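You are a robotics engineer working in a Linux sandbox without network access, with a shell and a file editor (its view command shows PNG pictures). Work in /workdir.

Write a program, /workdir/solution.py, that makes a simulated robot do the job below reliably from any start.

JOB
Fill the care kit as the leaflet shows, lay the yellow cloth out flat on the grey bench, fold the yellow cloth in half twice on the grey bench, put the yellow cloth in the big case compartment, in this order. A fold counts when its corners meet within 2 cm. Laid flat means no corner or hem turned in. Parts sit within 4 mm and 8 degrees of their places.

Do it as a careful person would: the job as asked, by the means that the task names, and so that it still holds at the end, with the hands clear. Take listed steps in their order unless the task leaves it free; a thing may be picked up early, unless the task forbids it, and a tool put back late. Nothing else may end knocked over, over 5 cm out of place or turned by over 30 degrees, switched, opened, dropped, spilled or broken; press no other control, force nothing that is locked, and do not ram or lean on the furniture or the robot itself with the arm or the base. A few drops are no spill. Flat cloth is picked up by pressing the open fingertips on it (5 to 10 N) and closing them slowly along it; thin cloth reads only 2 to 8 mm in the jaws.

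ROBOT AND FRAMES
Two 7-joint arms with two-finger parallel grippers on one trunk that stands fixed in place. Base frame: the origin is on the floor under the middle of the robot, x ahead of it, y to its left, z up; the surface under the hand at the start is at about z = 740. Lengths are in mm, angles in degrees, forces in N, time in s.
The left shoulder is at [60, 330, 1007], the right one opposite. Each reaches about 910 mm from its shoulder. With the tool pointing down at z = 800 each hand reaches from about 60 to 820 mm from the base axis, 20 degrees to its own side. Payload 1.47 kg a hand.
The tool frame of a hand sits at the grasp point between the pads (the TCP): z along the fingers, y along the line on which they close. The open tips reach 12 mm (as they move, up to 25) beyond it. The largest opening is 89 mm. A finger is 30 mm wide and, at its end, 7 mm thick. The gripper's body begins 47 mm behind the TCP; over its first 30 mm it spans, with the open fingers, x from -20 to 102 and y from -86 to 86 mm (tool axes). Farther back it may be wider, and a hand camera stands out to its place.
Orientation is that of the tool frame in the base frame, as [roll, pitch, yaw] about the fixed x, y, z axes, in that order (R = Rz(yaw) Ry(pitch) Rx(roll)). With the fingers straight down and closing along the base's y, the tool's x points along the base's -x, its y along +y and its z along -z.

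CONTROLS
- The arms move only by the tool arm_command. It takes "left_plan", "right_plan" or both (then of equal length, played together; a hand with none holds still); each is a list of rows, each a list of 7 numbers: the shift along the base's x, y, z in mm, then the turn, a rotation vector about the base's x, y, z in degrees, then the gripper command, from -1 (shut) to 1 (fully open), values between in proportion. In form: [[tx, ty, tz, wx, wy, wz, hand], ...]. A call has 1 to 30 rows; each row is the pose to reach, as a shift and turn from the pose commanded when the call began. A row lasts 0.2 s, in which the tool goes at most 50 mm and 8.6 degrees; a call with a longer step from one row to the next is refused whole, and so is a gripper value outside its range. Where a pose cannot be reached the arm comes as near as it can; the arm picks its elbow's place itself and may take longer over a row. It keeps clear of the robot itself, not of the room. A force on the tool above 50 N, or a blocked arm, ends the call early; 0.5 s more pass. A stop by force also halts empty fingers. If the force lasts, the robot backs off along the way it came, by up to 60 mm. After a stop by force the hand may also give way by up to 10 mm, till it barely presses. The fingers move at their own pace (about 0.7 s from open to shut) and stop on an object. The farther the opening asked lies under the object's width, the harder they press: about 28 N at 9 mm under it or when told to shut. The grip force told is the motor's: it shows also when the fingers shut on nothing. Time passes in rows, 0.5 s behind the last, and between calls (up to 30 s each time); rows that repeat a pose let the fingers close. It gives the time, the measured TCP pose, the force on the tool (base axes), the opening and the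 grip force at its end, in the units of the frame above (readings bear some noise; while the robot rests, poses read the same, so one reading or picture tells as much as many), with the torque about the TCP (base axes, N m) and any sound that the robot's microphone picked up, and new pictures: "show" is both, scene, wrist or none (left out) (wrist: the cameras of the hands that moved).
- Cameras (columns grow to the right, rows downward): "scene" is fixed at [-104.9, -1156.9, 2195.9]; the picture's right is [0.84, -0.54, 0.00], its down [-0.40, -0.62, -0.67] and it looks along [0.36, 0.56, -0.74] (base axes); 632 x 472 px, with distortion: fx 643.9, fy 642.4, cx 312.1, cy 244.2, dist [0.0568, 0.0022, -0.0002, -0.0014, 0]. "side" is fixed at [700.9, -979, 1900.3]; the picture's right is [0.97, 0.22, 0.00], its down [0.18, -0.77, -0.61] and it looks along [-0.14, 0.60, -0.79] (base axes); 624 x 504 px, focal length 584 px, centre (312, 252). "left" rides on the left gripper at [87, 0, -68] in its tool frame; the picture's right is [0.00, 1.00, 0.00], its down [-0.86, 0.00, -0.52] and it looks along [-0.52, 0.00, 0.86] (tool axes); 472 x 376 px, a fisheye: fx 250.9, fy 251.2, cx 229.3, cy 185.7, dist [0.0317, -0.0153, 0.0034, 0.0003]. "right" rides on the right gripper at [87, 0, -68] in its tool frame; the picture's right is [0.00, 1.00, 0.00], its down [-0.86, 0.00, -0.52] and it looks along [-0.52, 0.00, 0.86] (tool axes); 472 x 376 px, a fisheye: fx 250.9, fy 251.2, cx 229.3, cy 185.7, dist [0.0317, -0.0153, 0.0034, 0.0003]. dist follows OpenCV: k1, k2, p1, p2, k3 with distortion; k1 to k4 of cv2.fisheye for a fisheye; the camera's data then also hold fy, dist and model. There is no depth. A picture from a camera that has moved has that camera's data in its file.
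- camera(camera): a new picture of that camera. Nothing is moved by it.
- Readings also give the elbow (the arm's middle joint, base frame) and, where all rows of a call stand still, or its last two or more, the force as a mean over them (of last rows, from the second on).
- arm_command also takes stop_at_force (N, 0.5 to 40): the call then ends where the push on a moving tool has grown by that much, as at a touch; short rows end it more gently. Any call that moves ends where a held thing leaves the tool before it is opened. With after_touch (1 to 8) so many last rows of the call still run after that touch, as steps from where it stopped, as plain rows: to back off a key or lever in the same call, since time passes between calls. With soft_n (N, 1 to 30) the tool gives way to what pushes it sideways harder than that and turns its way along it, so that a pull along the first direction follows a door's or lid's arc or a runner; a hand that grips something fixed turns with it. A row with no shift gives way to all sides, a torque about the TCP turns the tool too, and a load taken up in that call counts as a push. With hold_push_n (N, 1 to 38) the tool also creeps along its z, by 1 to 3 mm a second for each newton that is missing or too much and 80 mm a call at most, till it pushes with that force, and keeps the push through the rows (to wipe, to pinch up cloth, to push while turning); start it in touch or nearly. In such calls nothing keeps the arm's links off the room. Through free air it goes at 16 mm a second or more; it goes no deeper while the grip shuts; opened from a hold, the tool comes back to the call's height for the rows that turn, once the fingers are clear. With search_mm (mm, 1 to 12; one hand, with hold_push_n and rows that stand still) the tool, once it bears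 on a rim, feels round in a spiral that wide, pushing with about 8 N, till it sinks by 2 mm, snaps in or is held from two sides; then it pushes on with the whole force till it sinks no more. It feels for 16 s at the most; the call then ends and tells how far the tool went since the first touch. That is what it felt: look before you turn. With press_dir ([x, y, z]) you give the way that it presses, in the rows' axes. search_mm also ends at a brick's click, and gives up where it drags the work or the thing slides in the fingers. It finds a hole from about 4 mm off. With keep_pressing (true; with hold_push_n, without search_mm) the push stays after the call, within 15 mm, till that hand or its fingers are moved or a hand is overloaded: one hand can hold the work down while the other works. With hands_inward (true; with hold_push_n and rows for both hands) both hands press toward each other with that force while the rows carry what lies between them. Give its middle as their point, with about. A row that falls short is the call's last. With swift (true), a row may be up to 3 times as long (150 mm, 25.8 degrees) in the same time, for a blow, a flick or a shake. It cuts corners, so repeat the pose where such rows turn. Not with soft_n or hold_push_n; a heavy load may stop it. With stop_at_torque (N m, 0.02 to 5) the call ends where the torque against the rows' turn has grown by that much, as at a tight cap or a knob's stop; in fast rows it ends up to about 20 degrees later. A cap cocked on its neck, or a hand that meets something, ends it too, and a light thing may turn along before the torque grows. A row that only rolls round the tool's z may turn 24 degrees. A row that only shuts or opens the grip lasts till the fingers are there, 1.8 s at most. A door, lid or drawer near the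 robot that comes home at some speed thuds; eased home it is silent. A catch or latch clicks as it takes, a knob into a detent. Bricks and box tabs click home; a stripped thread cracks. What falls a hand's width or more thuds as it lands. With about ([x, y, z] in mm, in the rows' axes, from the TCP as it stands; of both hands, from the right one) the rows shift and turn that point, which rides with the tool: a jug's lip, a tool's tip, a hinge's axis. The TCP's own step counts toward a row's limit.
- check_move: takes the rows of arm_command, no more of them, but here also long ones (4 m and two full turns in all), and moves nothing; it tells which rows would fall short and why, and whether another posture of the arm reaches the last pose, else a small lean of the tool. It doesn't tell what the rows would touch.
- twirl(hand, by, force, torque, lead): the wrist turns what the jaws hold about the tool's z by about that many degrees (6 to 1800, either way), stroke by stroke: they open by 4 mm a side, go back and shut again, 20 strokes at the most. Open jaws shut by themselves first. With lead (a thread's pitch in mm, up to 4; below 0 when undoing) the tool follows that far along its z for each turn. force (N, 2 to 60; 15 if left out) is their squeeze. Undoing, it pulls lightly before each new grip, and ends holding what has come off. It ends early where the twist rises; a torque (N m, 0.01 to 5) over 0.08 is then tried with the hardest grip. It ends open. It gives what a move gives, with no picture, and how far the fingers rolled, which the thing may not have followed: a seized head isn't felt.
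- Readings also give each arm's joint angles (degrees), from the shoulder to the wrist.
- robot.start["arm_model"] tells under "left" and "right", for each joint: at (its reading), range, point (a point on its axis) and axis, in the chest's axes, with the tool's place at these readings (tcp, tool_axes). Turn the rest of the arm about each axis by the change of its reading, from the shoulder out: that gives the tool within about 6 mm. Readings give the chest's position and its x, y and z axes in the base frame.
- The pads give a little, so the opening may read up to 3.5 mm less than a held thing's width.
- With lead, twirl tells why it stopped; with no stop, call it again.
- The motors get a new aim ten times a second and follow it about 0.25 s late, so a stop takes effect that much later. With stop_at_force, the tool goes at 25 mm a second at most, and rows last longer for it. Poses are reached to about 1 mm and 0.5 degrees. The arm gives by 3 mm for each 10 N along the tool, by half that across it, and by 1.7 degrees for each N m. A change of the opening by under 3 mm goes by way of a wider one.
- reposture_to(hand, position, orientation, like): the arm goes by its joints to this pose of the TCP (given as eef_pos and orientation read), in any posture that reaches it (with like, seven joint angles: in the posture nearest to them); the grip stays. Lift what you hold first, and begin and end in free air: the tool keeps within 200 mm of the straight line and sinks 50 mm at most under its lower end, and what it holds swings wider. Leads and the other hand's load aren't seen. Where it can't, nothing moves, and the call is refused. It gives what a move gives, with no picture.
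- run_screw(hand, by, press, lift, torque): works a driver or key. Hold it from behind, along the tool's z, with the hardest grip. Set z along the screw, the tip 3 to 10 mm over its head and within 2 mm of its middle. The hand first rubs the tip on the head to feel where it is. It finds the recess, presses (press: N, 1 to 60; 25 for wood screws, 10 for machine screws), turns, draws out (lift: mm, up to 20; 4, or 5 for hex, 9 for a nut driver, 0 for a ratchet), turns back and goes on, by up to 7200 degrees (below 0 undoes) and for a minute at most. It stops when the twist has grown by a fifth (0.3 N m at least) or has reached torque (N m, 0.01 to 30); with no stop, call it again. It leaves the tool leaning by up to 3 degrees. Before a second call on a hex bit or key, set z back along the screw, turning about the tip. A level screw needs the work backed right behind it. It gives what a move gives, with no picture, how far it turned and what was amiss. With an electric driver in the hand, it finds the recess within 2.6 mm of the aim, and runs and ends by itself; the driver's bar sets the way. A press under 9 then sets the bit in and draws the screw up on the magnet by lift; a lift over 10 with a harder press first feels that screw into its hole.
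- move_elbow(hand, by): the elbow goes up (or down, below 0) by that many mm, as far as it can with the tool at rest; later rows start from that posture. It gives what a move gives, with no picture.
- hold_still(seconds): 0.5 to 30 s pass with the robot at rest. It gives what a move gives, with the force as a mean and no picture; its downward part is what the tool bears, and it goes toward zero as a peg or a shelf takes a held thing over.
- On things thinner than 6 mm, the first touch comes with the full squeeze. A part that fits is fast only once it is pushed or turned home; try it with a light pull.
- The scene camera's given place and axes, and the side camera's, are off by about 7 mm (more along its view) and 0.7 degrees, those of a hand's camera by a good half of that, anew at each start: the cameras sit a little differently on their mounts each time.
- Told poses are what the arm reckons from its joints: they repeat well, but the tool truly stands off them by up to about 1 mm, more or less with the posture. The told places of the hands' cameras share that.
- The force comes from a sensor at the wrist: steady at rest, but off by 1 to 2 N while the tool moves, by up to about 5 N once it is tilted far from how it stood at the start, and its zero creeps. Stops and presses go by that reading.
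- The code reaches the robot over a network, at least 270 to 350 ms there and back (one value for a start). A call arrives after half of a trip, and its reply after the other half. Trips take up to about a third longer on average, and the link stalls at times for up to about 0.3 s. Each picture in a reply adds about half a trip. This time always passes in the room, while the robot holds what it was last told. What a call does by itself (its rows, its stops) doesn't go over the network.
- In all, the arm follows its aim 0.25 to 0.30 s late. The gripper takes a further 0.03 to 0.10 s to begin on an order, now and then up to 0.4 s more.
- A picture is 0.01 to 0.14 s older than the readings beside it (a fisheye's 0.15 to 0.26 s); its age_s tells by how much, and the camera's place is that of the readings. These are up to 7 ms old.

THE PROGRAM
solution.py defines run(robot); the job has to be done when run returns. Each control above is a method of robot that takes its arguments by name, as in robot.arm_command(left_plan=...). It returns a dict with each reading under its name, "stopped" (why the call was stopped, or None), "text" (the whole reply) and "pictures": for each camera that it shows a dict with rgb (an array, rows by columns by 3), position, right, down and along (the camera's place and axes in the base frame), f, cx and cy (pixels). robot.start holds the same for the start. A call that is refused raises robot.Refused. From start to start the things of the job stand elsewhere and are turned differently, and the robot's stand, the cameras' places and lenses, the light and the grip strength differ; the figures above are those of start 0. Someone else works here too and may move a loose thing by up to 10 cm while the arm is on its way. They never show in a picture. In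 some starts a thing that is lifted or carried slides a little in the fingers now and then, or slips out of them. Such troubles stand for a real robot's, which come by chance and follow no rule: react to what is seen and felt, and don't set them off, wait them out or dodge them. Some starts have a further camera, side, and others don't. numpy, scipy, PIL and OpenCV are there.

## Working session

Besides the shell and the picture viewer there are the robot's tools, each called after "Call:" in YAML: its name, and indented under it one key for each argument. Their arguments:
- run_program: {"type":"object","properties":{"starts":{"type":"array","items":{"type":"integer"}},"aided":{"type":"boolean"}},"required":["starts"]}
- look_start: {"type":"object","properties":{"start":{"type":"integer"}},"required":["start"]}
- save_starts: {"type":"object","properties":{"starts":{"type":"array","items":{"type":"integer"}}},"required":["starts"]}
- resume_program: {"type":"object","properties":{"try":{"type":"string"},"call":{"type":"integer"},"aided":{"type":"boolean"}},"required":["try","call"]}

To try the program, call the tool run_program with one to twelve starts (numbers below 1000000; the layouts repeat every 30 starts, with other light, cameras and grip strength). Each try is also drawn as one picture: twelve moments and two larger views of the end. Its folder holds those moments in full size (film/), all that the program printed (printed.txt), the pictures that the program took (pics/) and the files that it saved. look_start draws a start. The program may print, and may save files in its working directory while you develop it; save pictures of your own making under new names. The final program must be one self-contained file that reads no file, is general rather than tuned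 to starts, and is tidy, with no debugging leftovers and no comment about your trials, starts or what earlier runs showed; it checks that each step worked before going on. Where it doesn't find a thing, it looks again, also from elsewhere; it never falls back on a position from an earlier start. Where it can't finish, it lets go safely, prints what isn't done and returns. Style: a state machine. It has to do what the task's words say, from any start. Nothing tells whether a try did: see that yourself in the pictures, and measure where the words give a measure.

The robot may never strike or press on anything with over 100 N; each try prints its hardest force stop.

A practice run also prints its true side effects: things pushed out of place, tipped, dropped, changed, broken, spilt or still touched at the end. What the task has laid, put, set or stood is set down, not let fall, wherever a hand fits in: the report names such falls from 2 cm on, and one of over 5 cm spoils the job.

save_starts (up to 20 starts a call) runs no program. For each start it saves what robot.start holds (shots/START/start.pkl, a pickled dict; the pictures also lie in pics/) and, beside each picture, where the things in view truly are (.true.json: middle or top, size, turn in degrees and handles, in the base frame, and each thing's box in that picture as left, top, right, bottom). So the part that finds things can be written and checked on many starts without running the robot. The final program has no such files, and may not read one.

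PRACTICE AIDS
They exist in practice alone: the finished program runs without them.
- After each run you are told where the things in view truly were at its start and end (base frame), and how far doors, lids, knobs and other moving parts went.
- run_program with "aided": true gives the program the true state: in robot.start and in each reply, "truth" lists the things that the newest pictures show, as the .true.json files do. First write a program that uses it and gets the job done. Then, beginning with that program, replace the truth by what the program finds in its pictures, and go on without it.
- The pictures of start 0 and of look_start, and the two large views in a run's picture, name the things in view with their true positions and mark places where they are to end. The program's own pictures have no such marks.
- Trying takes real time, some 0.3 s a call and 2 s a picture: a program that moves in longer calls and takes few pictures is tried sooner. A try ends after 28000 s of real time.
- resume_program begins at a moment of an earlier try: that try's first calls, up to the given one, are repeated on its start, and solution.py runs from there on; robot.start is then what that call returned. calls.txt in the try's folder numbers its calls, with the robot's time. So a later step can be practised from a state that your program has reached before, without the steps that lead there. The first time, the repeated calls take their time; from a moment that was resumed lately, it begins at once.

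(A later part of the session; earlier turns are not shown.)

```bash
cd /workdir; ls; ls src dev; cat mk; wc -l src/* dev/*.py
```

```text
dev
mk
pics
runs
shots
solution.py
src
start0
v
dev:
base.py
c.py
camu.py
e1.py
e10.py
e11.py
e12.py
e13.py
e14.py
e15.py
e16.py
e17.py
e18.py
e19.py
e2.py
e20.py
e3.py
e4.py
e5.py
e6.py
e7.py
e8.py
e9.py
env.py
lay.py
log.py
mock.py
mont.py
prof.py
shots.py
sum.py
sv.py
trail.py
truth.py

src:
a_geometry.py
b_motion.py
c_vision.py
d_things.py
#!/bin/sh
cat src/a_*.py src/b_*.py dev/log.py dev/c.py dev/$1.py > solution.py
    78 src/a_geometry.py
   164 src/b_motion.py
   224 src/c_vision.py
   252 src/d_things.py
    95 dev/base.py
    98 dev/c.py
    20 dev/camu.py
    24 dev/e1.py
    15 dev/e10.py
    29 dev/e11.py
    37 dev/e12.py
    52 dev/e13.py
    71 dev/e14.py
    17 dev/e15.py
    64 dev/e16.py
    28 dev/e17.py
    25 dev/e18.py
    29 dev/e19.py
    13 dev/e2.py
    37 dev/e20.py
    42 dev/e3.py
    22 dev/e4.py
    23 dev/e5.py
   111 dev/e6.py
    17 dev/e7.py
    17 dev/e8.py
    32 dev/e9.py
    29 dev/env.py
    20 dev/lay.py
    34 dev/log.py
    37 dev/mock.py
    16 dev/mont.py
    39 dev/prof.py
    23 dev/shots.py
    10 dev/sum.py
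    10 dev/sv.py
     8 dev/trail.py
     6 dev/truth.py
  1868 total
```

```bash
cd /workdir; cat src/a_geometry.py src/b_motion.py
```

```text
import time

import cv2
import numpy as np
from scipy import ndimage, optimize
from scipy.spatial.transform import Rotation

# Lengths are in mm, angles in degrees, forces in N; places are in the base frame.
BENCH_Z = 740.0
HANDS = ("left", "right")
UP = np.array([0.0, 0.0, 1.0])
FULLY_OPEN = 88.8


class Trouble(Exception):
    """A step did not work; the state that began it decides what comes next."""


# ------------------------------------------------------------------ geometry

def vec(*parts):
    return np.hstack(parts).astype(float)


def norm(v):
    return np.linalg.norm(v, axis=-1)


def unit(v):
    v = np.asarray(v, float)
    return v / np.maximum(norm(v), 1e-9)[..., None]


def turn(rotation_vector):
    return Rotation.from_rotvec(rotation_vector, degrees=True).as_matrix()


def turn_vector(matrix):
    return Rotation.from_matrix(matrix).as_rotvec(degrees=True)


def swing(a, b):
    """The shortest turn that takes direction a to direction b."""
    axis = np.cross(a, b)
    return turn(unit(axis) * np.degrees(np.arctan2(norm(axis), np.dot(a, b))))


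def angle_between(a, b):
    return np.degrees(np.arccos(np.clip(np.sum(unit(a) * unit(b), axis=-1), -1, 1)))


def bearing(v):
    return np.degrees(np.arctan2(v[1], v[0]))


def toward(angle):
    return np.array([np.cos(np.radians(angle)), np.sin(np.radians(angle))])


def wrap(angle, period=360.0):
    return (angle + period / 2) % period - period / 2


def down(yaw, lean=(0.0, 0.0)):
    """Tool axes with the fingers down. The camera rides on the side opposite to the yaw's
    direction; the fingertips are swung along the level vector lean by its length in degrees."""
    return turn([lean[1], -lean[0], 0]) @ turn([0, 0, yaw]) @ np.diag([-1.0, 1.0, -1.0])


def yaw_and_lean(axes):
    lean = swing(-UP, axes[:, 2])
    about = turn_vector(lean)
    return bearing(-(lean.T @ axes)[:, 0]), np.array([-about[1], about[0]])


def tip_reach(opening):
    """How far the fingertips stand out beyond the TCP."""
    return float(np.interp(opening, [0, 15, 30, 50, 70, 89], [25.0, 25.5, 25.1, 23.2, 19.1, 12.5]))


# ---------------------------------------------------------------------- arms

class ArmModel:
    """Kinematics of one arm, to tell beforehand what it can reach."""

    def __init__(self, start, hand):
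        model = start["arm_model"][hand]
        chest, axes = np.array(start["chest position"]), np.array(start["chest axes"]).T
        self.at = np.array(model["at"])
        self.low, self.high = np.array(model["range"]).T
        self.points = chest + np.array(model["point"]) @ axes.T
        self.axes = np.array(model["axis"]) @ axes.T
        self.tcp = chest + axes @ model["tcp"]
        self.tool = axes @ np.array(model["tool_axes"]).T
        self.shoulder = self.points[0]
        self.side = 1.0 if hand == "left" else -1.0

    def forward(self, joints):
        """The TCP, the tool's axes, and each joint's point and axis."""
        total, shift, points, axes = np.eye(3), np.zeros(3), [], []
        for point, axis, own in zip(self.points, self.axes, turn(self.axes * (joints - self.at)[:, None])):
            points.append(total @ point + shift)
            axes.append(total @ axis)
            total = total @ own
            shift = points[-1] - total @ point
        return total @ self.tcp + shift, total @ self.tool, np.array(points), np.array(axes)

    def solve(self, place, tool, joints, margin=4.0):
        """Joint angles near the given ones for a pose, with the elbow kept up; None if out of reach."""
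        joints = np.array(joints, float)
        for _ in range(40):
            tcp, now, points, axes = self.forward(joints)
            miss = vec((place - tcp) / 5, turn_vector(tool @ now.T))
            if norm(miss) < 0.2:
                return joints
            jacobian = np.vstack([np.cross(axes, tcp - points).T * np.radians(1) / 5, axes.T])
            inverse = jacobian.T @ np.linalg.inv(jacobian @ jacobian.T + 0.02 * np.eye(6))
            step = inverse @ miss
            joints = np.clip(joints + step * min(1.0, 20 / np.abs(step).max()), self.low + margin, self.high - margin)
        return None

    def heading(self, place):
        return bearing(place[:2] - self.shoulder[:2])

    def posture(self, place, tool):
        """The elbow-up posture for a pose, or None."""
        wrist = place - 247 * tool[:, 2]
        twist = (yaw_and_lean(tool)[0] - self.heading(wrist)) % 360
        seed = [-self.side * self.heading(wrist), 10, 0, 100, 0, 70, self.side * np.clip(twist - 180, -165, 165)]
        return self.solve(place, tool, seed)


class Arms:
    """Moves the hands through absolute poses and keeps the newest readings."""

    def __init__(self, robot):
        self.robot = robot
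        self.readings = robot.start
        self.model = {hand: ArmModel(robot.start, hand) for hand in HANDS}
        self.asked = {hand: FULLY_OPEN if self.opening(hand) > 85 else 0.0 for hand in HANDS}

    def place(self, hand):
        return np.array(self.readings[hand + "_eef_pos"], float)

    def tool(self, hand):
        return Rotation.from_euler("xyz", self.readings[hand + "_orientation"], degrees=True).as_matrix()

    def opening(self, hand):
        return self.readings[hand + "_width"]

    def force(self, hand):
        return np.array(self.readings[hand + "_force"], float)

    def joints(self, hand):
        return np.array(self.readings[hand + "_joint angles"], float)

    def call(self, control, **arguments):
        try:
            reply = getattr(self.robot, control)(**arguments)
        except self.robot.Refused as refusal:
            raise Trouble(f"{control} was refused: {refusal}")
        if "left_eef_pos" in reply:
            self.readings = reply
        return reply

    def grip_value(self, hand):
        return float(np.clip(2 * self.asked[hand] / FULLY_OPEN - 1, -1, 1))

    def present_pose(self, hand):
        """Place, yaw and lean, the yaw counted as the last joint is wound."""
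        model, place, tool = self.model[hand], self.place(hand), self.tool(hand)
        yaw, lean = yaw_and_lean(tool)
        wound = model.heading(place - 247 * tool[:, 2]) + 180 + model.side * self.joints(hand)[6]
        return vec(place, wound + wrap(yaw - wound), lean)

    def wound_pose(self, hand, place, tool, before):
        """The same for a pose to come: the yaw is wound so that the last joint stays in its range."""
        if tool is None:
            return vec(place, before[3:])
        yaw, lean = yaw_and_lean(tool)
        heading = self.model[hand].heading(np.asarray(place) - 247 * tool[:, 2])
        near = before[3] + wrap(yaw - before[3])
        return vec(place, near if -12 < near - heading < 372 else heading + (yaw - heading) % 360, lean)

    def move(self, step=45.0, wait=0, turn_step=8.0, **options):
        """Takes left and/or right through lists of (place, tool axes or None), leg by leg together.
        Returns why it stopped early, or None."""
        legs = {hand: options.pop(hand) for hand in HANDS if hand in options}
        poses = {hand: [self.present_pose(hand)] for hand in legs}
        for leg in zip(*legs.values()):
            ends = {hand: self.wound_pose(hand, *goal, poses[hand][-1]) for hand, goal in zip(legs, leg)}
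            changes = [ends[hand] - poses[hand][-1] for hand in legs]
            count = int(np.ceil(max(max(norm(c[:3]) / step, (abs(c[3]) + norm(c[4:])) / turn_step, 1) for c in changes)))
            for hand in legs:
                poses[hand] += list(np.linspace(poses[hand][-1], ends[hand], count + 1)[1:])
        todo = {hand: poses[hand][1:] + poses[hand][-1:] * wait for hand in legs}
        while any(todo.values()):
            plans = {hand: self.rows_for(hand, todo[hand][:30]) for hand in legs}
            count = min(len(rows) for rows in plans.values())
            reply = self.call("arm_command", **{hand + "_plan": plans[hand][:count] for hand in legs}, **options)
            if reply["stopped"]:
                return reply["stopped"]
            for hand in legs:
                if norm(self.place(hand) - todo[hand][count - 1][:3]) > 12 or f"{hand} hand out of reach" in reply["text"]:
                    return f"the {hand} hand fell short"
                todo[hand] = todo[hand][count:]
        return None

    def rows_for(self, hand, poses):
        place, tool, yaw = self.place(hand), self.tool(hand), self.present_pose(hand)[3]
        rows = []
        for pose in poses:
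            if abs(pose[3] - yaw) > 165:
                break
            rows.append([*map(float, pose[:3] - place), *map(float, turn_vector(down(pose[3], pose[4:]) @ tool.T)),
                         self.grip_value(hand)])
        return rows

    def go(self, **legs_and_options):
        """Like move, for ways that have to be gone to their end."""
        stopped = self.move(**legs_and_options)
        if stopped:
            raise Trouble(stopped)

    def set_fingers(self, openings, steps=1, lead_in=0, **options):
        """Brings the fingers of some hands to these openings in some even steps, with the arms at rest."""
        plans = {}
        for hand, opening in openings.items():
            first = self.asked[hand] if self.asked[hand] > self.opening(hand) - 2 else self.opening(hand)
            plans[hand + "_plan"] = [[0] * 6 + [self.grip_value(hand)]] * lead_in
            for self.asked[hand] in np.linspace(first, opening, steps + 1)[1:]:
                plans[hand + "_plan"].append([0] * 6 + [self.grip_value(hand)])
            plans[hand + "_plan"].append([0] * 6 + [self.grip_value(hand)])
        return self.call("arm_command", **plans, **options)

    def reposture(self, hand, place, tool):
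        """Brings an arm into its elbow-up posture; both ends have to lie in free air."""
        like = self.model[hand].posture(place, tool)
        if like is None:
            raise Trouble(f"the {hand} arm has no posture for {np.round(place)}")
        self.call("reposture_to", hand=hand, position=list(map(float, place)), like=list(map(float, like)),
                  orientation=list(map(float, Rotation.from_matrix(tool).as_euler("xyz", degrees=True))))
```

```bash
cd /workdir; cat src/c_vision.py
```

```text
# ------------------------------------------------------------------ pictures

class Pose:
    """A place with axes; pose(points) takes a thing's own points to the frame in which it stands."""

    def __init__(self, place=(0, 0, 0), axes=np.eye(3)):
        self.place, self.axes = np.array(place, float), np.array(axes, float)

    def __call__(self, points):
        return np.asarray(points, float) @ self.axes.T + self.place

    def __matmul__(self, other):
        return Pose(self(other.place), self.axes @ other.axes)

    def own(self, points):
        return (np.asarray(points, float) - self.place) @ self.axes

    def inverse(self):
        return Pose(self.own([0, 0, 0]), self.axes.T)

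    def moved(self, change):
        """Shifted by change[:3] and turned about its place by the rotation vector change[3:]."""
        return Pose(self.place + change[:3], turn(change[3:]) @ self.axes)


def level_pose(x, y, z, yaw):
    return Pose([x, y, z], turn([0, 0, yaw]))


def hand_boxes(opening):
    """Boxes that enclose a hand, in its tool axes: fingertips, fingers, joints, links, body, motor, camera, wrist."""
    tip, half = tip_reach(opening), opening / 2
    boxes = [((-15, half, tip - 13), (15, half + 7, tip)), ((-15, half, tip - 42), (15, half + 12, tip - 13)),
             ((-16, half, -60), (16, half + 20, tip - 42)), ((-16, half / 2, -75), (16, 58 + 0.32 * opening, tip - 60))]
    boxes += [((x0, -y1, z0), (x1, -y0, z1)) for (x0, y0, z0), (x1, y1, z1) in boxes]
    return np.array(boxes + [((-25, -53, -155), (30, 53, -47)), ((-57, -35, -120), (-25, 35, -83)),
                             ((30, -16, -100), (105, 16, -50)), ((-40, -40, -300), (40, 40, -155))], float)


MOUNT_DOUBT = np.array([4.0, 4.0, 6.0, 0.4, 0.4, 0.4])

# Ranges of hue (degrees), saturation and value (percent, the bench being 56), and how telling a match is.
COLOURS = {
    "orange": ((15, 23), (65, 95), (25, 150), 1.0), "handle": ((22, 30), (47, 69), (22, 90), 1.0),
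    "brown": ((13, 28), (48, 95), (8, 48), 1.0), "label": ((26, 62), (10, 26), (22, 150), 0.5),
    "blue": ((208, 226), (45, 95), (15, 150), 1.0), "red": ((-8, 10), (58, 95), (20, 150), 1.0),
    "green": ((115, 150), (32, 70), (15, 60), 1.0), "gold": ((36, 68), (38, 90), (8, 150), 1.0),
    "white": ((-180, 180), (-9, 13), (28, 150), 0.15), "black": ((-180, 180), (-9, 110), (-9, 25), 0.4),
    "foam": ((-180, 180), (-9, 16), (5, 32), 1.0), "wood": ((25, 37), (28, 50), (35, 150), 1.0),
    "paper": ((0, 50), (4, 30), (35, 150), 1.0), "bench": ((-180, 180), (-9, 4), (25, 150), 1.0),
    "bristle": ((-20, 50), (9, 45), (2, 30), 0.7), "yellow": ((36, 58), (42, 100), (14, 150), 1.0),
}


class Camera:
    """What is learnt about a hand's camera: how it really sits on its mount, and its colour cast."""

    def __init__(self):
        self.mount = np.zeros(6)
        self.gain = None


class View:
    """One fisheye picture of a hand's camera."""

    def __init__(self, picture, camera, hand_pose, opening):
        self.camera, self.hand_pose, self.opening = camera, hand_pose, opening
        self.told = Pose(picture["position"], np.array([picture["right"], picture["down"], picture["along"]]).T)
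        self.focal, self.centre = vec(picture["f"], picture["fy"]), vec(picture["cx"], picture["cy"])
        self.bend = vec(picture["dist"][3::-1], 1)
        rgb = np.asarray(picture["rgb"], np.float32)
        if camera.gain is None:
            light = rgb.mean(-1)
            grey = (np.ptp(rgb, axis=-1) < 0.3 * light) & (light > np.median(light))
            camera.gain = 142 / np.median(rgb[grey], axis=0)
        self.rgb = rgb * camera.gain
        self.clear = self.clear_of_hand()
        self.hsv = cv2.cvtColor(cv2.GaussianBlur(self.rgb / 255, (0, 0), 0.6), cv2.COLOR_RGB2HSV) * np.float32([1, 100, 100])
        self.evidence_for = {}

    def pose(self, mount=None):
        return self.told @ Pose().moved(self.camera.mount if mount is None else mount)

    def project(self, points, mount=None):
        seen = self.pose(mount).own(points)
        radius = np.maximum(np.hypot(seen[..., 0], seen[..., 1]), 1e-9)
        angle = np.minimum(np.arctan2(radius, seen[..., 2]), 1.5)
        return self.centre + self.focal * seen[..., :2] * (angle * np.polyval(self.bend, angle ** 2) / radius)[..., None]

    def rays(self, pixels):
        offset = (np.asarray(pixels, float) - self.centre) / self.focal
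        angle = bent = norm(offset)
        for _ in range(4):
            angle = bent / np.polyval(self.bend, angle ** 2)
        return np.concatenate([unit(offset) * np.sin(angle)[..., None], np.cos(angle)[..., None]], -1) @ self.pose().axes.T

    def clear_of_hand(self):
        """1 where the picture shows the room, 0 on the hand itself and outside the lens's circle."""
        clear = np.zeros(self.rgb.shape[:2], np.float32)
        cv2.circle(clear, tuple(map(int, self.centre)), 268, 1, -1)
        for low, high in hand_boxes(self.opening)[:9]:
            corners = np.stack(np.meshgrid(*np.linspace(low, high, 4).T), -1).reshape(-1, 3)
            cv2.fillConvexPoly(clear, cv2.convexHull(np.int32(self.project(self.hand_pose(corners)))), 0)
        return cv2.erode(clear, np.ones((3, 3)))

    def share_of(self, colour):
        """For each pixel, from 0 to 1, how well it has that colour."""
        share = 1.0
        for channel, (low, high), softness in zip(range(3), COLOURS[colour], (3, 6, 6)):
            off = self.hsv[..., channel] - (low + high) / 2
            inside = (high - low) / 2 - abs(wrap(off) if channel == 0 else off)
            share = share * np.clip(0.5 + inside / softness, 0, 1)
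        return share.astype(np.float32)

    def evidence(self, colour):
        """For each pixel, how much it speaks for that colour (or, below zero, against it)."""
        if colour not in self.evidence_for:
            self.evidence_for[colour] = (self.share_of(colour) * (COLOURS[colour][3] + 0.45) - 0.45) * self.clear
        return self.evidence_for[colour]

    def on_level(self, pixels, z):
        """The points at height z that these pixels show."""
        eye, rays = self.pose().place, self.rays(pixels)
        return eye + rays * ((z - eye[2]) / np.minimum(rays[..., 2], -0.05))[..., None]


def sample(image, pixels, outside=0.0):
    """The image's values at these pixels, of any array shape."""
    flat = np.asarray(pixels, np.float32).reshape(-1, 2)
    sheet = np.resize(flat, (len(flat) // 1024 + 1, 1024, 2))
    values = cv2.remap(image, sheet, None, cv2.INTER_LINEAR, borderMode=cv2.BORDER_CONSTANT, borderValue=[outside] * 4)
    return values.reshape(-1, *image.shape[2:])[:len(flat)].reshape(np.shape(pixels)[:-1] + image.shape[2:])


def find_edges(view, points, tangents, sense, reach):
    """Looks across projected lines, reach pixels to each side, for the edges that they make in the picture.
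    With sense +1 or -1 the picture has to get lighter to the line's right or left, with 0 any change counts.
    Returns the edges' pixels, their normals and how sure each is."""
    pixels = view.project(points)
    along = unit(view.project(points + 0.3 * tangents) - pixels)
    across = along @ [[0, 1], [-1, 0]]
    offsets = np.arange(-reach - 2, reach + 2.1, 0.5)
    comb = pixels[:, None, None] + offsets[:, None, None] * across[:, None, None] + np.c_[[-1.2, 0, 1.2]] * along[:, None, None]
    slope = ndimage.gaussian_filter1d(sample(view.rgb, comb).mean(2), 1.4, axis=1, order=1, mode="nearest")
    strength = np.where(sense[:, None] == 0, norm(slope) / 1.7, sense[:, None] * slope.mean(-1))
    strength *= sample(view.clear, comb[:, :, 1]) > 0.99
    middle = strength[:, 1:-1]
    peaks = (middle > strength[:, :-2]) & (middle > strength[:, 2:]) & (strength[:, :-2] > 0) & (strength[:, 2:] > 0)
    best = np.argmax(middle * peaks * np.exp(-0.5 * (offsets[1:-1] / reach) ** 2), axis=1)
    before, peak, after = (strength[np.arange(len(best)), best + k] for k in range(3))
    offset = offsets[best + 1] + 0.25 * (before - after) / np.minimum(before - 2 * peak + after, -1e-6)
    sure = np.clip(peak / 3, 0, 1) * peaks[np.arange(len(best)), best]
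    return pixels + np.where(sure > 0, offset, 0)[:, None] * across, across, sure


def fit_to_edges(thing, pose, views, doubt, reaches=(4, 3, 2, 2), remount=False):
    """Moves a thing till its contours lie on the pictures' edges. doubt(pose) gives what is known beforehand,
    as misses in standard deviations. With remount, the camera's place on its mount is fitted too.
    Returns the pose and the share of the contours in sight that found their edge."""
    camera, share = views[0].camera, 0.0
    for reach in np.repeat(reaches, 2):
        marks, in_sight = [], 0
        for view in views:
            points, tangents, sense = thing.contours(pose.own(view.pose().place))
            marks.append((view, points, *find_edges(view, pose(points), tangents @ pose.axes.T, sense, reach)))
            in_sight += sample(view.clear, view.project(pose(points))).sum()

        def misses(change):
            now, mount = pose.moved(change[:6]), camera.mount + (change[6:] if remount else 0)
            return vec(*[np.sum((view.project(now(points), mount) - pixels) * normals, -1)
                         for view, points, pixels, normals, _ in marks], doubt(now), mount / MOUNT_DOUBT)

        steps = 0.01 * np.eye(12 if remount else 6)
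        miss, sure = misses(0 * steps[0]), vec(*[mark[-1] for mark in marks])
        jacobian = np.array([misses(step) - miss for step in steps]).T / 0.01
        weights, change = np.ones(len(miss)), 0 * steps[0]
        for _ in range(5):
            left = (miss + jacobian @ change)[:len(sure)]
            weights[:len(sure)] = 0.6 * sure / (1 + (left / (0.25 * reach)) ** 2)
            change = -np.linalg.solve(jacobian.T * weights @ jacobian + 0.02 * np.eye(len(steps)), jacobian.T * weights @ miss)
        pose, share = pose.moved(change[:6]), np.sum(sure * (abs(left) < 0.8)) / max(in_sight, 30)
        if remount:
            camera.mount = camera.mount + change[6:]
    return pose, share


def colour_match(thing, places, axes, views):
    """For many poses of a thing: its area (square mm, summed over the views) that shows in the right colours,
    less what does not."""
    own_places, own_normals, colours = thing.skin
    points = own_places @ axes.transpose(0, 2, 1) + places[:, None]
    normals = own_normals @ axes.transpose(0, 2, 1)
    score = np.zeros(len(places))
    for view in views:
        area = np.maximum(np.einsum("ijk,ijk->ij", normals, unit(view.pose().place - points)), 0)
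        pixels = view.project(points)
        for colour in set(colours):
            patches = colours == colour
            score += np.sum(area[:, patches] * sample(view.evidence(colour), pixels[:, patches]), 1)
    return score


def evolve(rate, places, axes, shift, swivel, rounds=9):
    """Breeds from the given poses the one that rate likes best; shift and swivel give the first steps' sizes."""
    random = np.random.default_rng(0)
    for scale in 0.72 ** np.arange(rounds):
        best = np.argsort(-rate(places, axes))[:int(4 + 20 * scale)]
        parents = np.tile(best, 130 // len(best))
        noise = random.normal(size=(2, len(parents), 3)) * scale * (np.arange(len(parents)) >= len(best))[:, None]
        places, axes = places[parents] + noise[0] * shift, turn(noise[1] * swivel) @ axes[parents]
    best = np.argmax(rate(places, axes))
    return Pose(places[best], axes[best])


def colour_spots(views, colour, points, count):
    """Those of the points, well apart, on which most views show a patch of that colour."""
    votes = sum(sample(cv2.GaussianBlur(view.share_of(colour) * view.clear, (0, 0), 5), view.project(points)) for view in views)
    spots = []
    while len(spots) < count and votes.max() > 0.1:
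        spots.append(points[np.argmax(votes)])
        votes[norm(points[:, :2] - spots[-1][:2]) < 60] = 0
    return spots
```

```bash
cd /workdir; cat src/d_things.py
```

```text
# -------------------------------------------------------------------- things

class Part:
    """A part of the kit: a profile turned about its z axis and drawn out along x by stretch to each side.
    The profile runs from the middle of the bottom to the middle of the top as (radius, z, colour up to there)."""

    def __init__(self, name, pocket, marks, profile, stretch=0.0):
        self.name, self.pocket, self.marks, self.stretch = name, vec(pocket), marks, stretch
        self.profile = np.array([point[:2] for point in profile], float)
        self.colours = np.array([point[2] for point in profile[1:]])
        self.radius, self.half_height = self.profile.max(0)
        self.slopes = unit(np.diff(self.profile, axis=0) @ [[0, -1], [1, 0]])
        self.skin = self.skin_patches(self.radius / 3.5 + stretch / 20)
        self.rims = np.vstack([self.around(radius, z, 6.0)[0] for radius, z in self.profile[1:-1]])

    def around(self, radius, z, spacing):
        """Points round the part at one height, with their level outward directions."""
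        count = max(int(2 * np.pi * radius / spacing), 4)
        outward = np.c_[toward((np.arange(count) + 0.5) * 360 / count).T, np.zeros(count)]
        middles = np.sign(outward[:, :1]) * [self.stretch, 0, 0]
        along = np.arange(spacing / 2 - self.stretch, self.stretch, spacing)[:, None] * [1, 0, 0]
        outward = np.vstack([outward, 0 * along + [0, 1, 0], 0 * along - [0, 1, 0]])
        return np.vstack([middles, along, along]) + outward * radius + UP * z, outward

    def skin_patches(self, spacing):
        """Places, normals times area, and colours of small patches that cover the part."""
        places, normals, colours = [], [], []
        for first, last, slope, colour in zip(self.profile, self.profile[1:], self.slopes, self.colours):
            count = int(np.ceil(norm(last - first) / spacing))
            for radius, z in first + np.outer(np.arange(count) + 0.5, last - first) / count:
                points, outward = self.around(radius, z, spacing)
                area = norm(last - first) / count * (2 * np.pi * radius + 4 * self.stretch) / len(points)
                places.append(points)
                normals.append((outward * slope[0] + UP * slope[1]) * area)
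                colours += [colour] * len(points)
        return np.vstack(places), np.vstack(normals), np.array(colours)

    def distance(self, points):
        """Roughly how far points, in the part's own axes, lie outside it."""
        out = np.hypot(np.maximum(abs(points[..., 0]) - self.stretch, 0), points[..., 1])
        radius, z = self.profile[1:-1].T
        return outside_by(np.stack([out - np.interp(points[..., 2], z, radius), abs(points[..., 2]) - self.half_height], -1))

    def contours(self, eye):
        """Points and directions of the lines that show from an eye (own axes): outlines and changes of colour."""
        points, tangents = [], []
        for k in range(1, len(self.profile) - 1):
            ring, outward = self.around(*self.profile[k], 3.0)
            lower, upper = (np.sum((outward * s[0] + UP * s[1]) * (eye - ring), -1) > 0 for s in self.slopes[k - 1:k + 1])
            shows = (lower != upper) | (lower & (self.colours[k - 1] != self.colours[k]))
            points.append(ring[shows])
            tangents.append(np.cross(UP, outward[shows]))
        for first, last, slope in zip(self.profile, self.profile[1:], self.slopes):
            for radius, z in np.linspace(first, last, int(norm(last - first) / 3) + 2)[1:-1] if slope[0] > 0.5 else []:
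                for side in (-1, 1):
                    middle = vec(np.sign(-side * eye[1]) * self.stretch, 0, z)
                    cosine = (radius - slope[1] / slope[0] * (eye[2] - z)) / norm(eye[:2] - middle[:2])
                    if abs(cosine) < 1:
                        outward = vec(toward(bearing(eye - middle) + side * np.degrees(np.arccos(cosine))), 0)
                        points.append([middle + outward * radius])
                        tangents.append([UP * slope[0] - outward * slope[1]])
        points, tangents = np.vstack(points), np.vstack(tangents)
        sight = points[:, None] + unit(eye - points)[:, None] * np.arange(1, 70, 2)[:, None]
        free = self.distance(sight).min(1) > -0.25
        return points[free], tangents[free], np.zeros(free.sum())

    def seek(self, views, points, ground):
        """The pose near one of the points that best explains the views, and how far to trust it (0 to 1)."""
        patches, _, colours = self.skin
        stances = np.array([turn([0, 0, yaw]) @ turn([roll, 0, 0]) for yaw in range(0, 360, 20) for roll in (0, 0, 25, 55, 90, 90, 180)])
        scatter = np.random.default_rng(1).normal(size=(len(stances), 3)) * 4
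        leads = []
        for mark in self.marks:
            middle = patches[colours == mark].mean(0)
            for spot in colour_spots(views, mark, points, 6):
                seeing = [view for view in views if sample(view.clear, view.project(spot)) > 0]
                places = spot - stances @ middle + scatter
                if len(seeing) > 1:
                    leads.append((self.rest_and_rate(places, stances, seeing, ground).max(), places, middle, seeing))
        best = (None, 0.0)
        for _, places, middle, seeing in sorted(leads, key=lambda lead: -lead[0])[:3]:
            rough = evolve(lambda *poses: self.rest_and_rate(*poses, seeing, ground), places, stances, 5, 14)
            for start, bonus in [(rough, 1.0)] + [(level, 1.05) for level in self.levelled(rough, middle, ground)]:
                pose, share = fit_to_edges(self, start, seeing, near(start, 3, 6))
                best = max(best, (pose, bonus * self.trust(pose, seeing, share)), key=lambda found: found[1])
            if best[1] > 0.55:
                break
        return best

    def trust(self, pose, views, share):
        """The share of contours found, lessened where the colours do not agree."""
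        full = len(views) * sum(norm(normal) * COLOURS[colour][3] for normal, colour in zip(*self.skin[1:])) / 4
        return share * np.clip(colour_match(self, pose.place[None], pose.axes[None], views)[0] / full / 0.2, 0, 1)

    def rest_and_rate(self, places, axes, views, ground):
        """Lowers or raises the places till the part rests on the ground, and rates its colours there."""
        places[:, 2] -= self.height_over(ground, places, axes)
        return colour_match(self, places, axes, views)

    def height_over(self, ground, places, axes):
        points = self.rims @ axes.transpose(0, 2, 1) + places[:, None]
        return ground.clearance(points).min(1)

    def levelled(self, pose, kept, ground):
        """Poses near this one in which the part stands or lies level, with its own point kept staying in place."""
        axis = pose.axes[:, 2]
        for level in (UP * np.sign(axis[2]), unit(axis * [1, 1, 0])):
            if angle_between(axis, level) < 65:
                axes = swing(axis, level) @ pose.axes
                place = pose(kept) - axes @ kept
                yield Pose(place - UP * self.height_over(ground, place[None], axes[None]), axes)

    def tilt(self, pose):
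        return angle_between(pose.axes[:, 2], UP)

    def seat(self):
        """Its pose in the case when it is in its pocket."""
        return Pose(vec(self.pocket[:2], Case.POCKET_FLOOR + self.half_height))


def near(known, shift, tilt, axes=np.eye(3)):
    """Doubt for fit_to_edges: a pose lies about that far from the known one, along and about these axes."""
    return lambda pose: vec((pose.place - known.place) @ axes / shift, turn_vector(pose.axes @ known.axes.T) @ axes / tilt)


def outside_by(excess):
    """The distance from a box-like solid, given by how much each of its bounds is exceeded."""
    return norm(np.maximum(excess, 0)) + np.minimum(excess.max(-1), 0)


# In the leaflet's order: name, pocket (x, y in the case, and radius), colours to look for, profile.
PARTS = [
    Part("wax tin", (-61.4, -126.3, 28.2), ["green", "gold"], [
        (0, -13, "gold"), (25, -13, "gold"), (26, -12, "gold"), (26.9, 11.4, "gold"), (25, 13, "gold"),
        (23.8, 13, "gold"), (0, 13, "green")]),
    Part("round sponge", (8.1, -129.3, 21.8), ["orange"], [
        (0, -15, "orange"), (18.4, -15, "orange"), (20.5, -12.9, "orange"), (20.5, 12.9, "orange"),
        (18.4, 15, "orange"), (0, 15, "orange")]),
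    Part("oil bottle", (67.5, -129.4, 15.8), ["brown"], [
        (0, -38, "brown"), (13.3, -38, "brown"), (14.7, -36.5, "brown"), (14.7, -21.5, "brown"), (14.7, 8.3, "label"),
        (14.6, 12.6, "brown"), (7.7, 24, "brown"), (9.4, 24.5, "white"), (9.3, 38, "white"), (0, 38, "white")]),
    Part("saddle brush", (-46.4, -65.8, 15.8), ["handle", "bristle"], [
        (0, -16.5, "bristle"), (12.8, -16.5, "bristle"), (13.6, -0.7, "bristle"), (14.6, -0.2, "handle"),
        (14.6, 14.6, "handle"), (12.8, 16.5, "handle"), (0, 16.5, "handle")], stretch=31.6),
    Part("grease tub", (30.9, -67.9, 18.8), ["blue"], [
        (0, -18, "white"), (16.3, -18, "white"), (17.2, -17, "white"), (17.2, 7.7, "white"), (17.5, 7.9, "blue"),
        (17.4, 18, "blue"), (0, 18, "blue")]),
    Part("paint bottle", (78.5, -71.9, 12.8), ["red"], [
        (0, -25, "black"), (10.4, -25, "black"), (11.7, -23.5, "black"), (11.7, -11.2, "black"), (11.7, 5.6, "label"),
        (11.6, 7.5, "black"), (9.8, 11.3, "black"), (10.2, 11.9, "red"), (10.1, 25, "red"), (0, 25, "red")]),
]


def rectangle(x0, x1, y0, y1, z, spacing):
    return np.array([[x, y, z] for x in np.arange(x0 + spacing / 2, x1, spacing) for y in np.arange(y0 + spacing / 2, y1, spacing)])


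class Case:
    """The case; its own frame lies in the middle of its rim, with the foam on the -y side."""
    RIM_Z, FLOOR, POCKET_FLOOR, FOAM_END = BENCH_Z + 42, -25.0, -12.0, -40.0

    def __init__(self):
        foam, floor = rectangle(-100, 100, -165, -40, 0, 20), rectangle(-100, 100, -40, 165, -12, 20)
        places = np.vstack([foam, floor])
        self.skin = places, 0 * places + 400 * UP, np.array(["foam"] * len(foam) + ["wood"] * len(floor))
        self.open_pockets = []

    def seek(self, views, points):
        best = (None, 0.0)
        for spot in colour_spots(views, "wood", points, 3):
            axes = turn(np.outer(np.arange(0, 360, 2.5), UP))
            places = vec(spot[:2], self.RIM_Z) - axes @ [0, 60, 0] + np.random.default_rng(1).normal(size=(len(axes), 3)) * [25, 25, 0]
            pose = evolve(lambda *poses: colour_match(self, *poses, views), places, axes, [25, 25, 0], [0, 0, 12], 12)
            best = max(best, (pose, colour_match(self, pose.place[None], pose.axes[None], views)[0] / (200 * 330)), key=lambda f: f[1])
            if best[1] > 0.5:
                break
        return best

    def contours(self, eye):
        """The foam's outline and the rims of the open pockets, each running so that the lighter side is on its right."""
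        z = self.FLOOR * (eye[1] > self.FOAM_END)
        sides = [((-95, -165, 0), (95, -165, 0)), ((100, -160, 0), (100, -45, 0)),
                 ((70, self.FOAM_END, z), (-70, self.FOAM_END, z)), ((-100, -45, 0), (-100, -160, 0))]
        points = [np.linspace(first, last, 30) for first, last in sides]
        tangents = [np.gradient(line, axis=0) for line in points]
        for part in self.open_pockets:
            ring, outward = part.around(part.pocket[2], 0, 5.0)
            points.append(ring + vec(part.pocket[:2], 0))
            tangents.append(np.cross(UP, outward))
        points = np.vstack(points)
        return points, unit(np.vstack(tangents)), np.ones(len(points))


class Leaflet:
    """The leaflet on its stand; its own frame lies in the middle of its lower edge, x pointing behind it."""
    HALF_WIDTH, DEPTH, HEIGHT = 210.0, 193.0, 265.0

    def __init__(self):
        slope = unit([self.DEPTH, 0, self.HEIGHT])
        along, upward = np.linspace(-200, 200, 30)[:, None] * [0, 1, 0], np.linspace(10, 150, 10)[:, None] * slope
        side = vec(0, self.HALF_WIDTH, 0)
        paper, bench = ([along + slope * off] + [upward + sign * (side - [0, off, 0]) for sign in (1, -1)] for off in (3, -3))
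        paper += [rows + slope * 9 for rows in paper[:1]] + [along + slope * up for up in (40, 80, 120, 160)]
        bench += [along - [off, 0, 0] for off in (9, 20)]
        paper, bench = np.vstack(paper), np.vstack(bench)
        places = np.vstack([paper, bench])
        self.skin = places, 0 * places + UP, np.array(["paper"] * len(paper) + ["bench"] * len(bench))

    def seek(self, views, guess):
        scatter = np.random.default_rng(1).uniform(-1, 1, (2, 500, 3))
        pose = evolve(lambda *poses: colour_match(self, *poses, views), guess.place + scatter[0] * [70, 90, 0],
                      turn(scatter[1] * [0, 0, 20]) @ guess.axes, [12, 25, 0], [0, 0, 4], 12)
        return pose, colour_match(self, pose.place[None], pose.axes[None], views)[0] / len(self.skin[0])


class Ground:
    """A map of how high things stand on the bench."""
    CORNER, CELL = np.array([50.0, -950.0]), 2.0

    def __init__(self, heights=None):
        self.heights = np.full((550, 900), BENCH_Z, np.float32) if heights is None else heights

    def with_block(self, pose, low, high, top):
        """Adds a block over a rectangle of a level frame; top gives its height there from its x."""
        cells = np.moveaxis(np.indices(self.heights.shape), 0, -1) * self.CELL + self.CORNER
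        own = (cells - pose.place[:2]) @ pose.axes[:2, :2]
        inside = ((own >= low) & (own <= high)).all(-1)
        return Ground(np.where(inside, np.maximum(pose.place[2] + top(own[..., 0]), self.heights), self.heights).astype(np.float32))

    def with_points(self, points):
        heights = self.heights.copy()
        cells = np.clip(np.round((points[:, :2] - self.CORNER) / self.CELL).astype(int), 0, np.array(heights.shape) - 1)
        np.maximum.at(heights, tuple(cells.T), points[:, 2])
        return Ground(heights)

    def widened(self, by):
        size = 2 * int(by / self.CELL) + 1
        return Ground(cv2.dilate(self.heights, cv2.getStructuringElement(cv2.MORPH_ELLIPSE, (size, size))))

    def clearance(self, points):
        return points[..., 2] - sample(self.heights, ((points[..., :2] - self.CORNER) / self.CELL)[..., ::-1], BENCH_Z)


def furnished(board, case, leaflet):
    """The ground with the work board, the case and the leaflet on it."""
    ground = Ground().with_block(board, (-185, -185), (185, 185), lambda x: 0)
    ground = ground.with_block(case, (-106, -171), (106, 171), lambda x: np.where(abs(x) > 100, 0, Case.FLOOR))
    for near, far in ((-171, Case.FOAM_END), (165, 171)):
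        ground = ground.with_block(case, (-106, near), (106, far), lambda x: 0)
    return ground.with_block(leaflet, (0, -Leaflet.HALF_WIDTH), (Leaflet.DEPTH, Leaflet.HALF_WIDTH), lambda x: x * Leaflet.HEIGHT / Leaflet.DEPTH)
```

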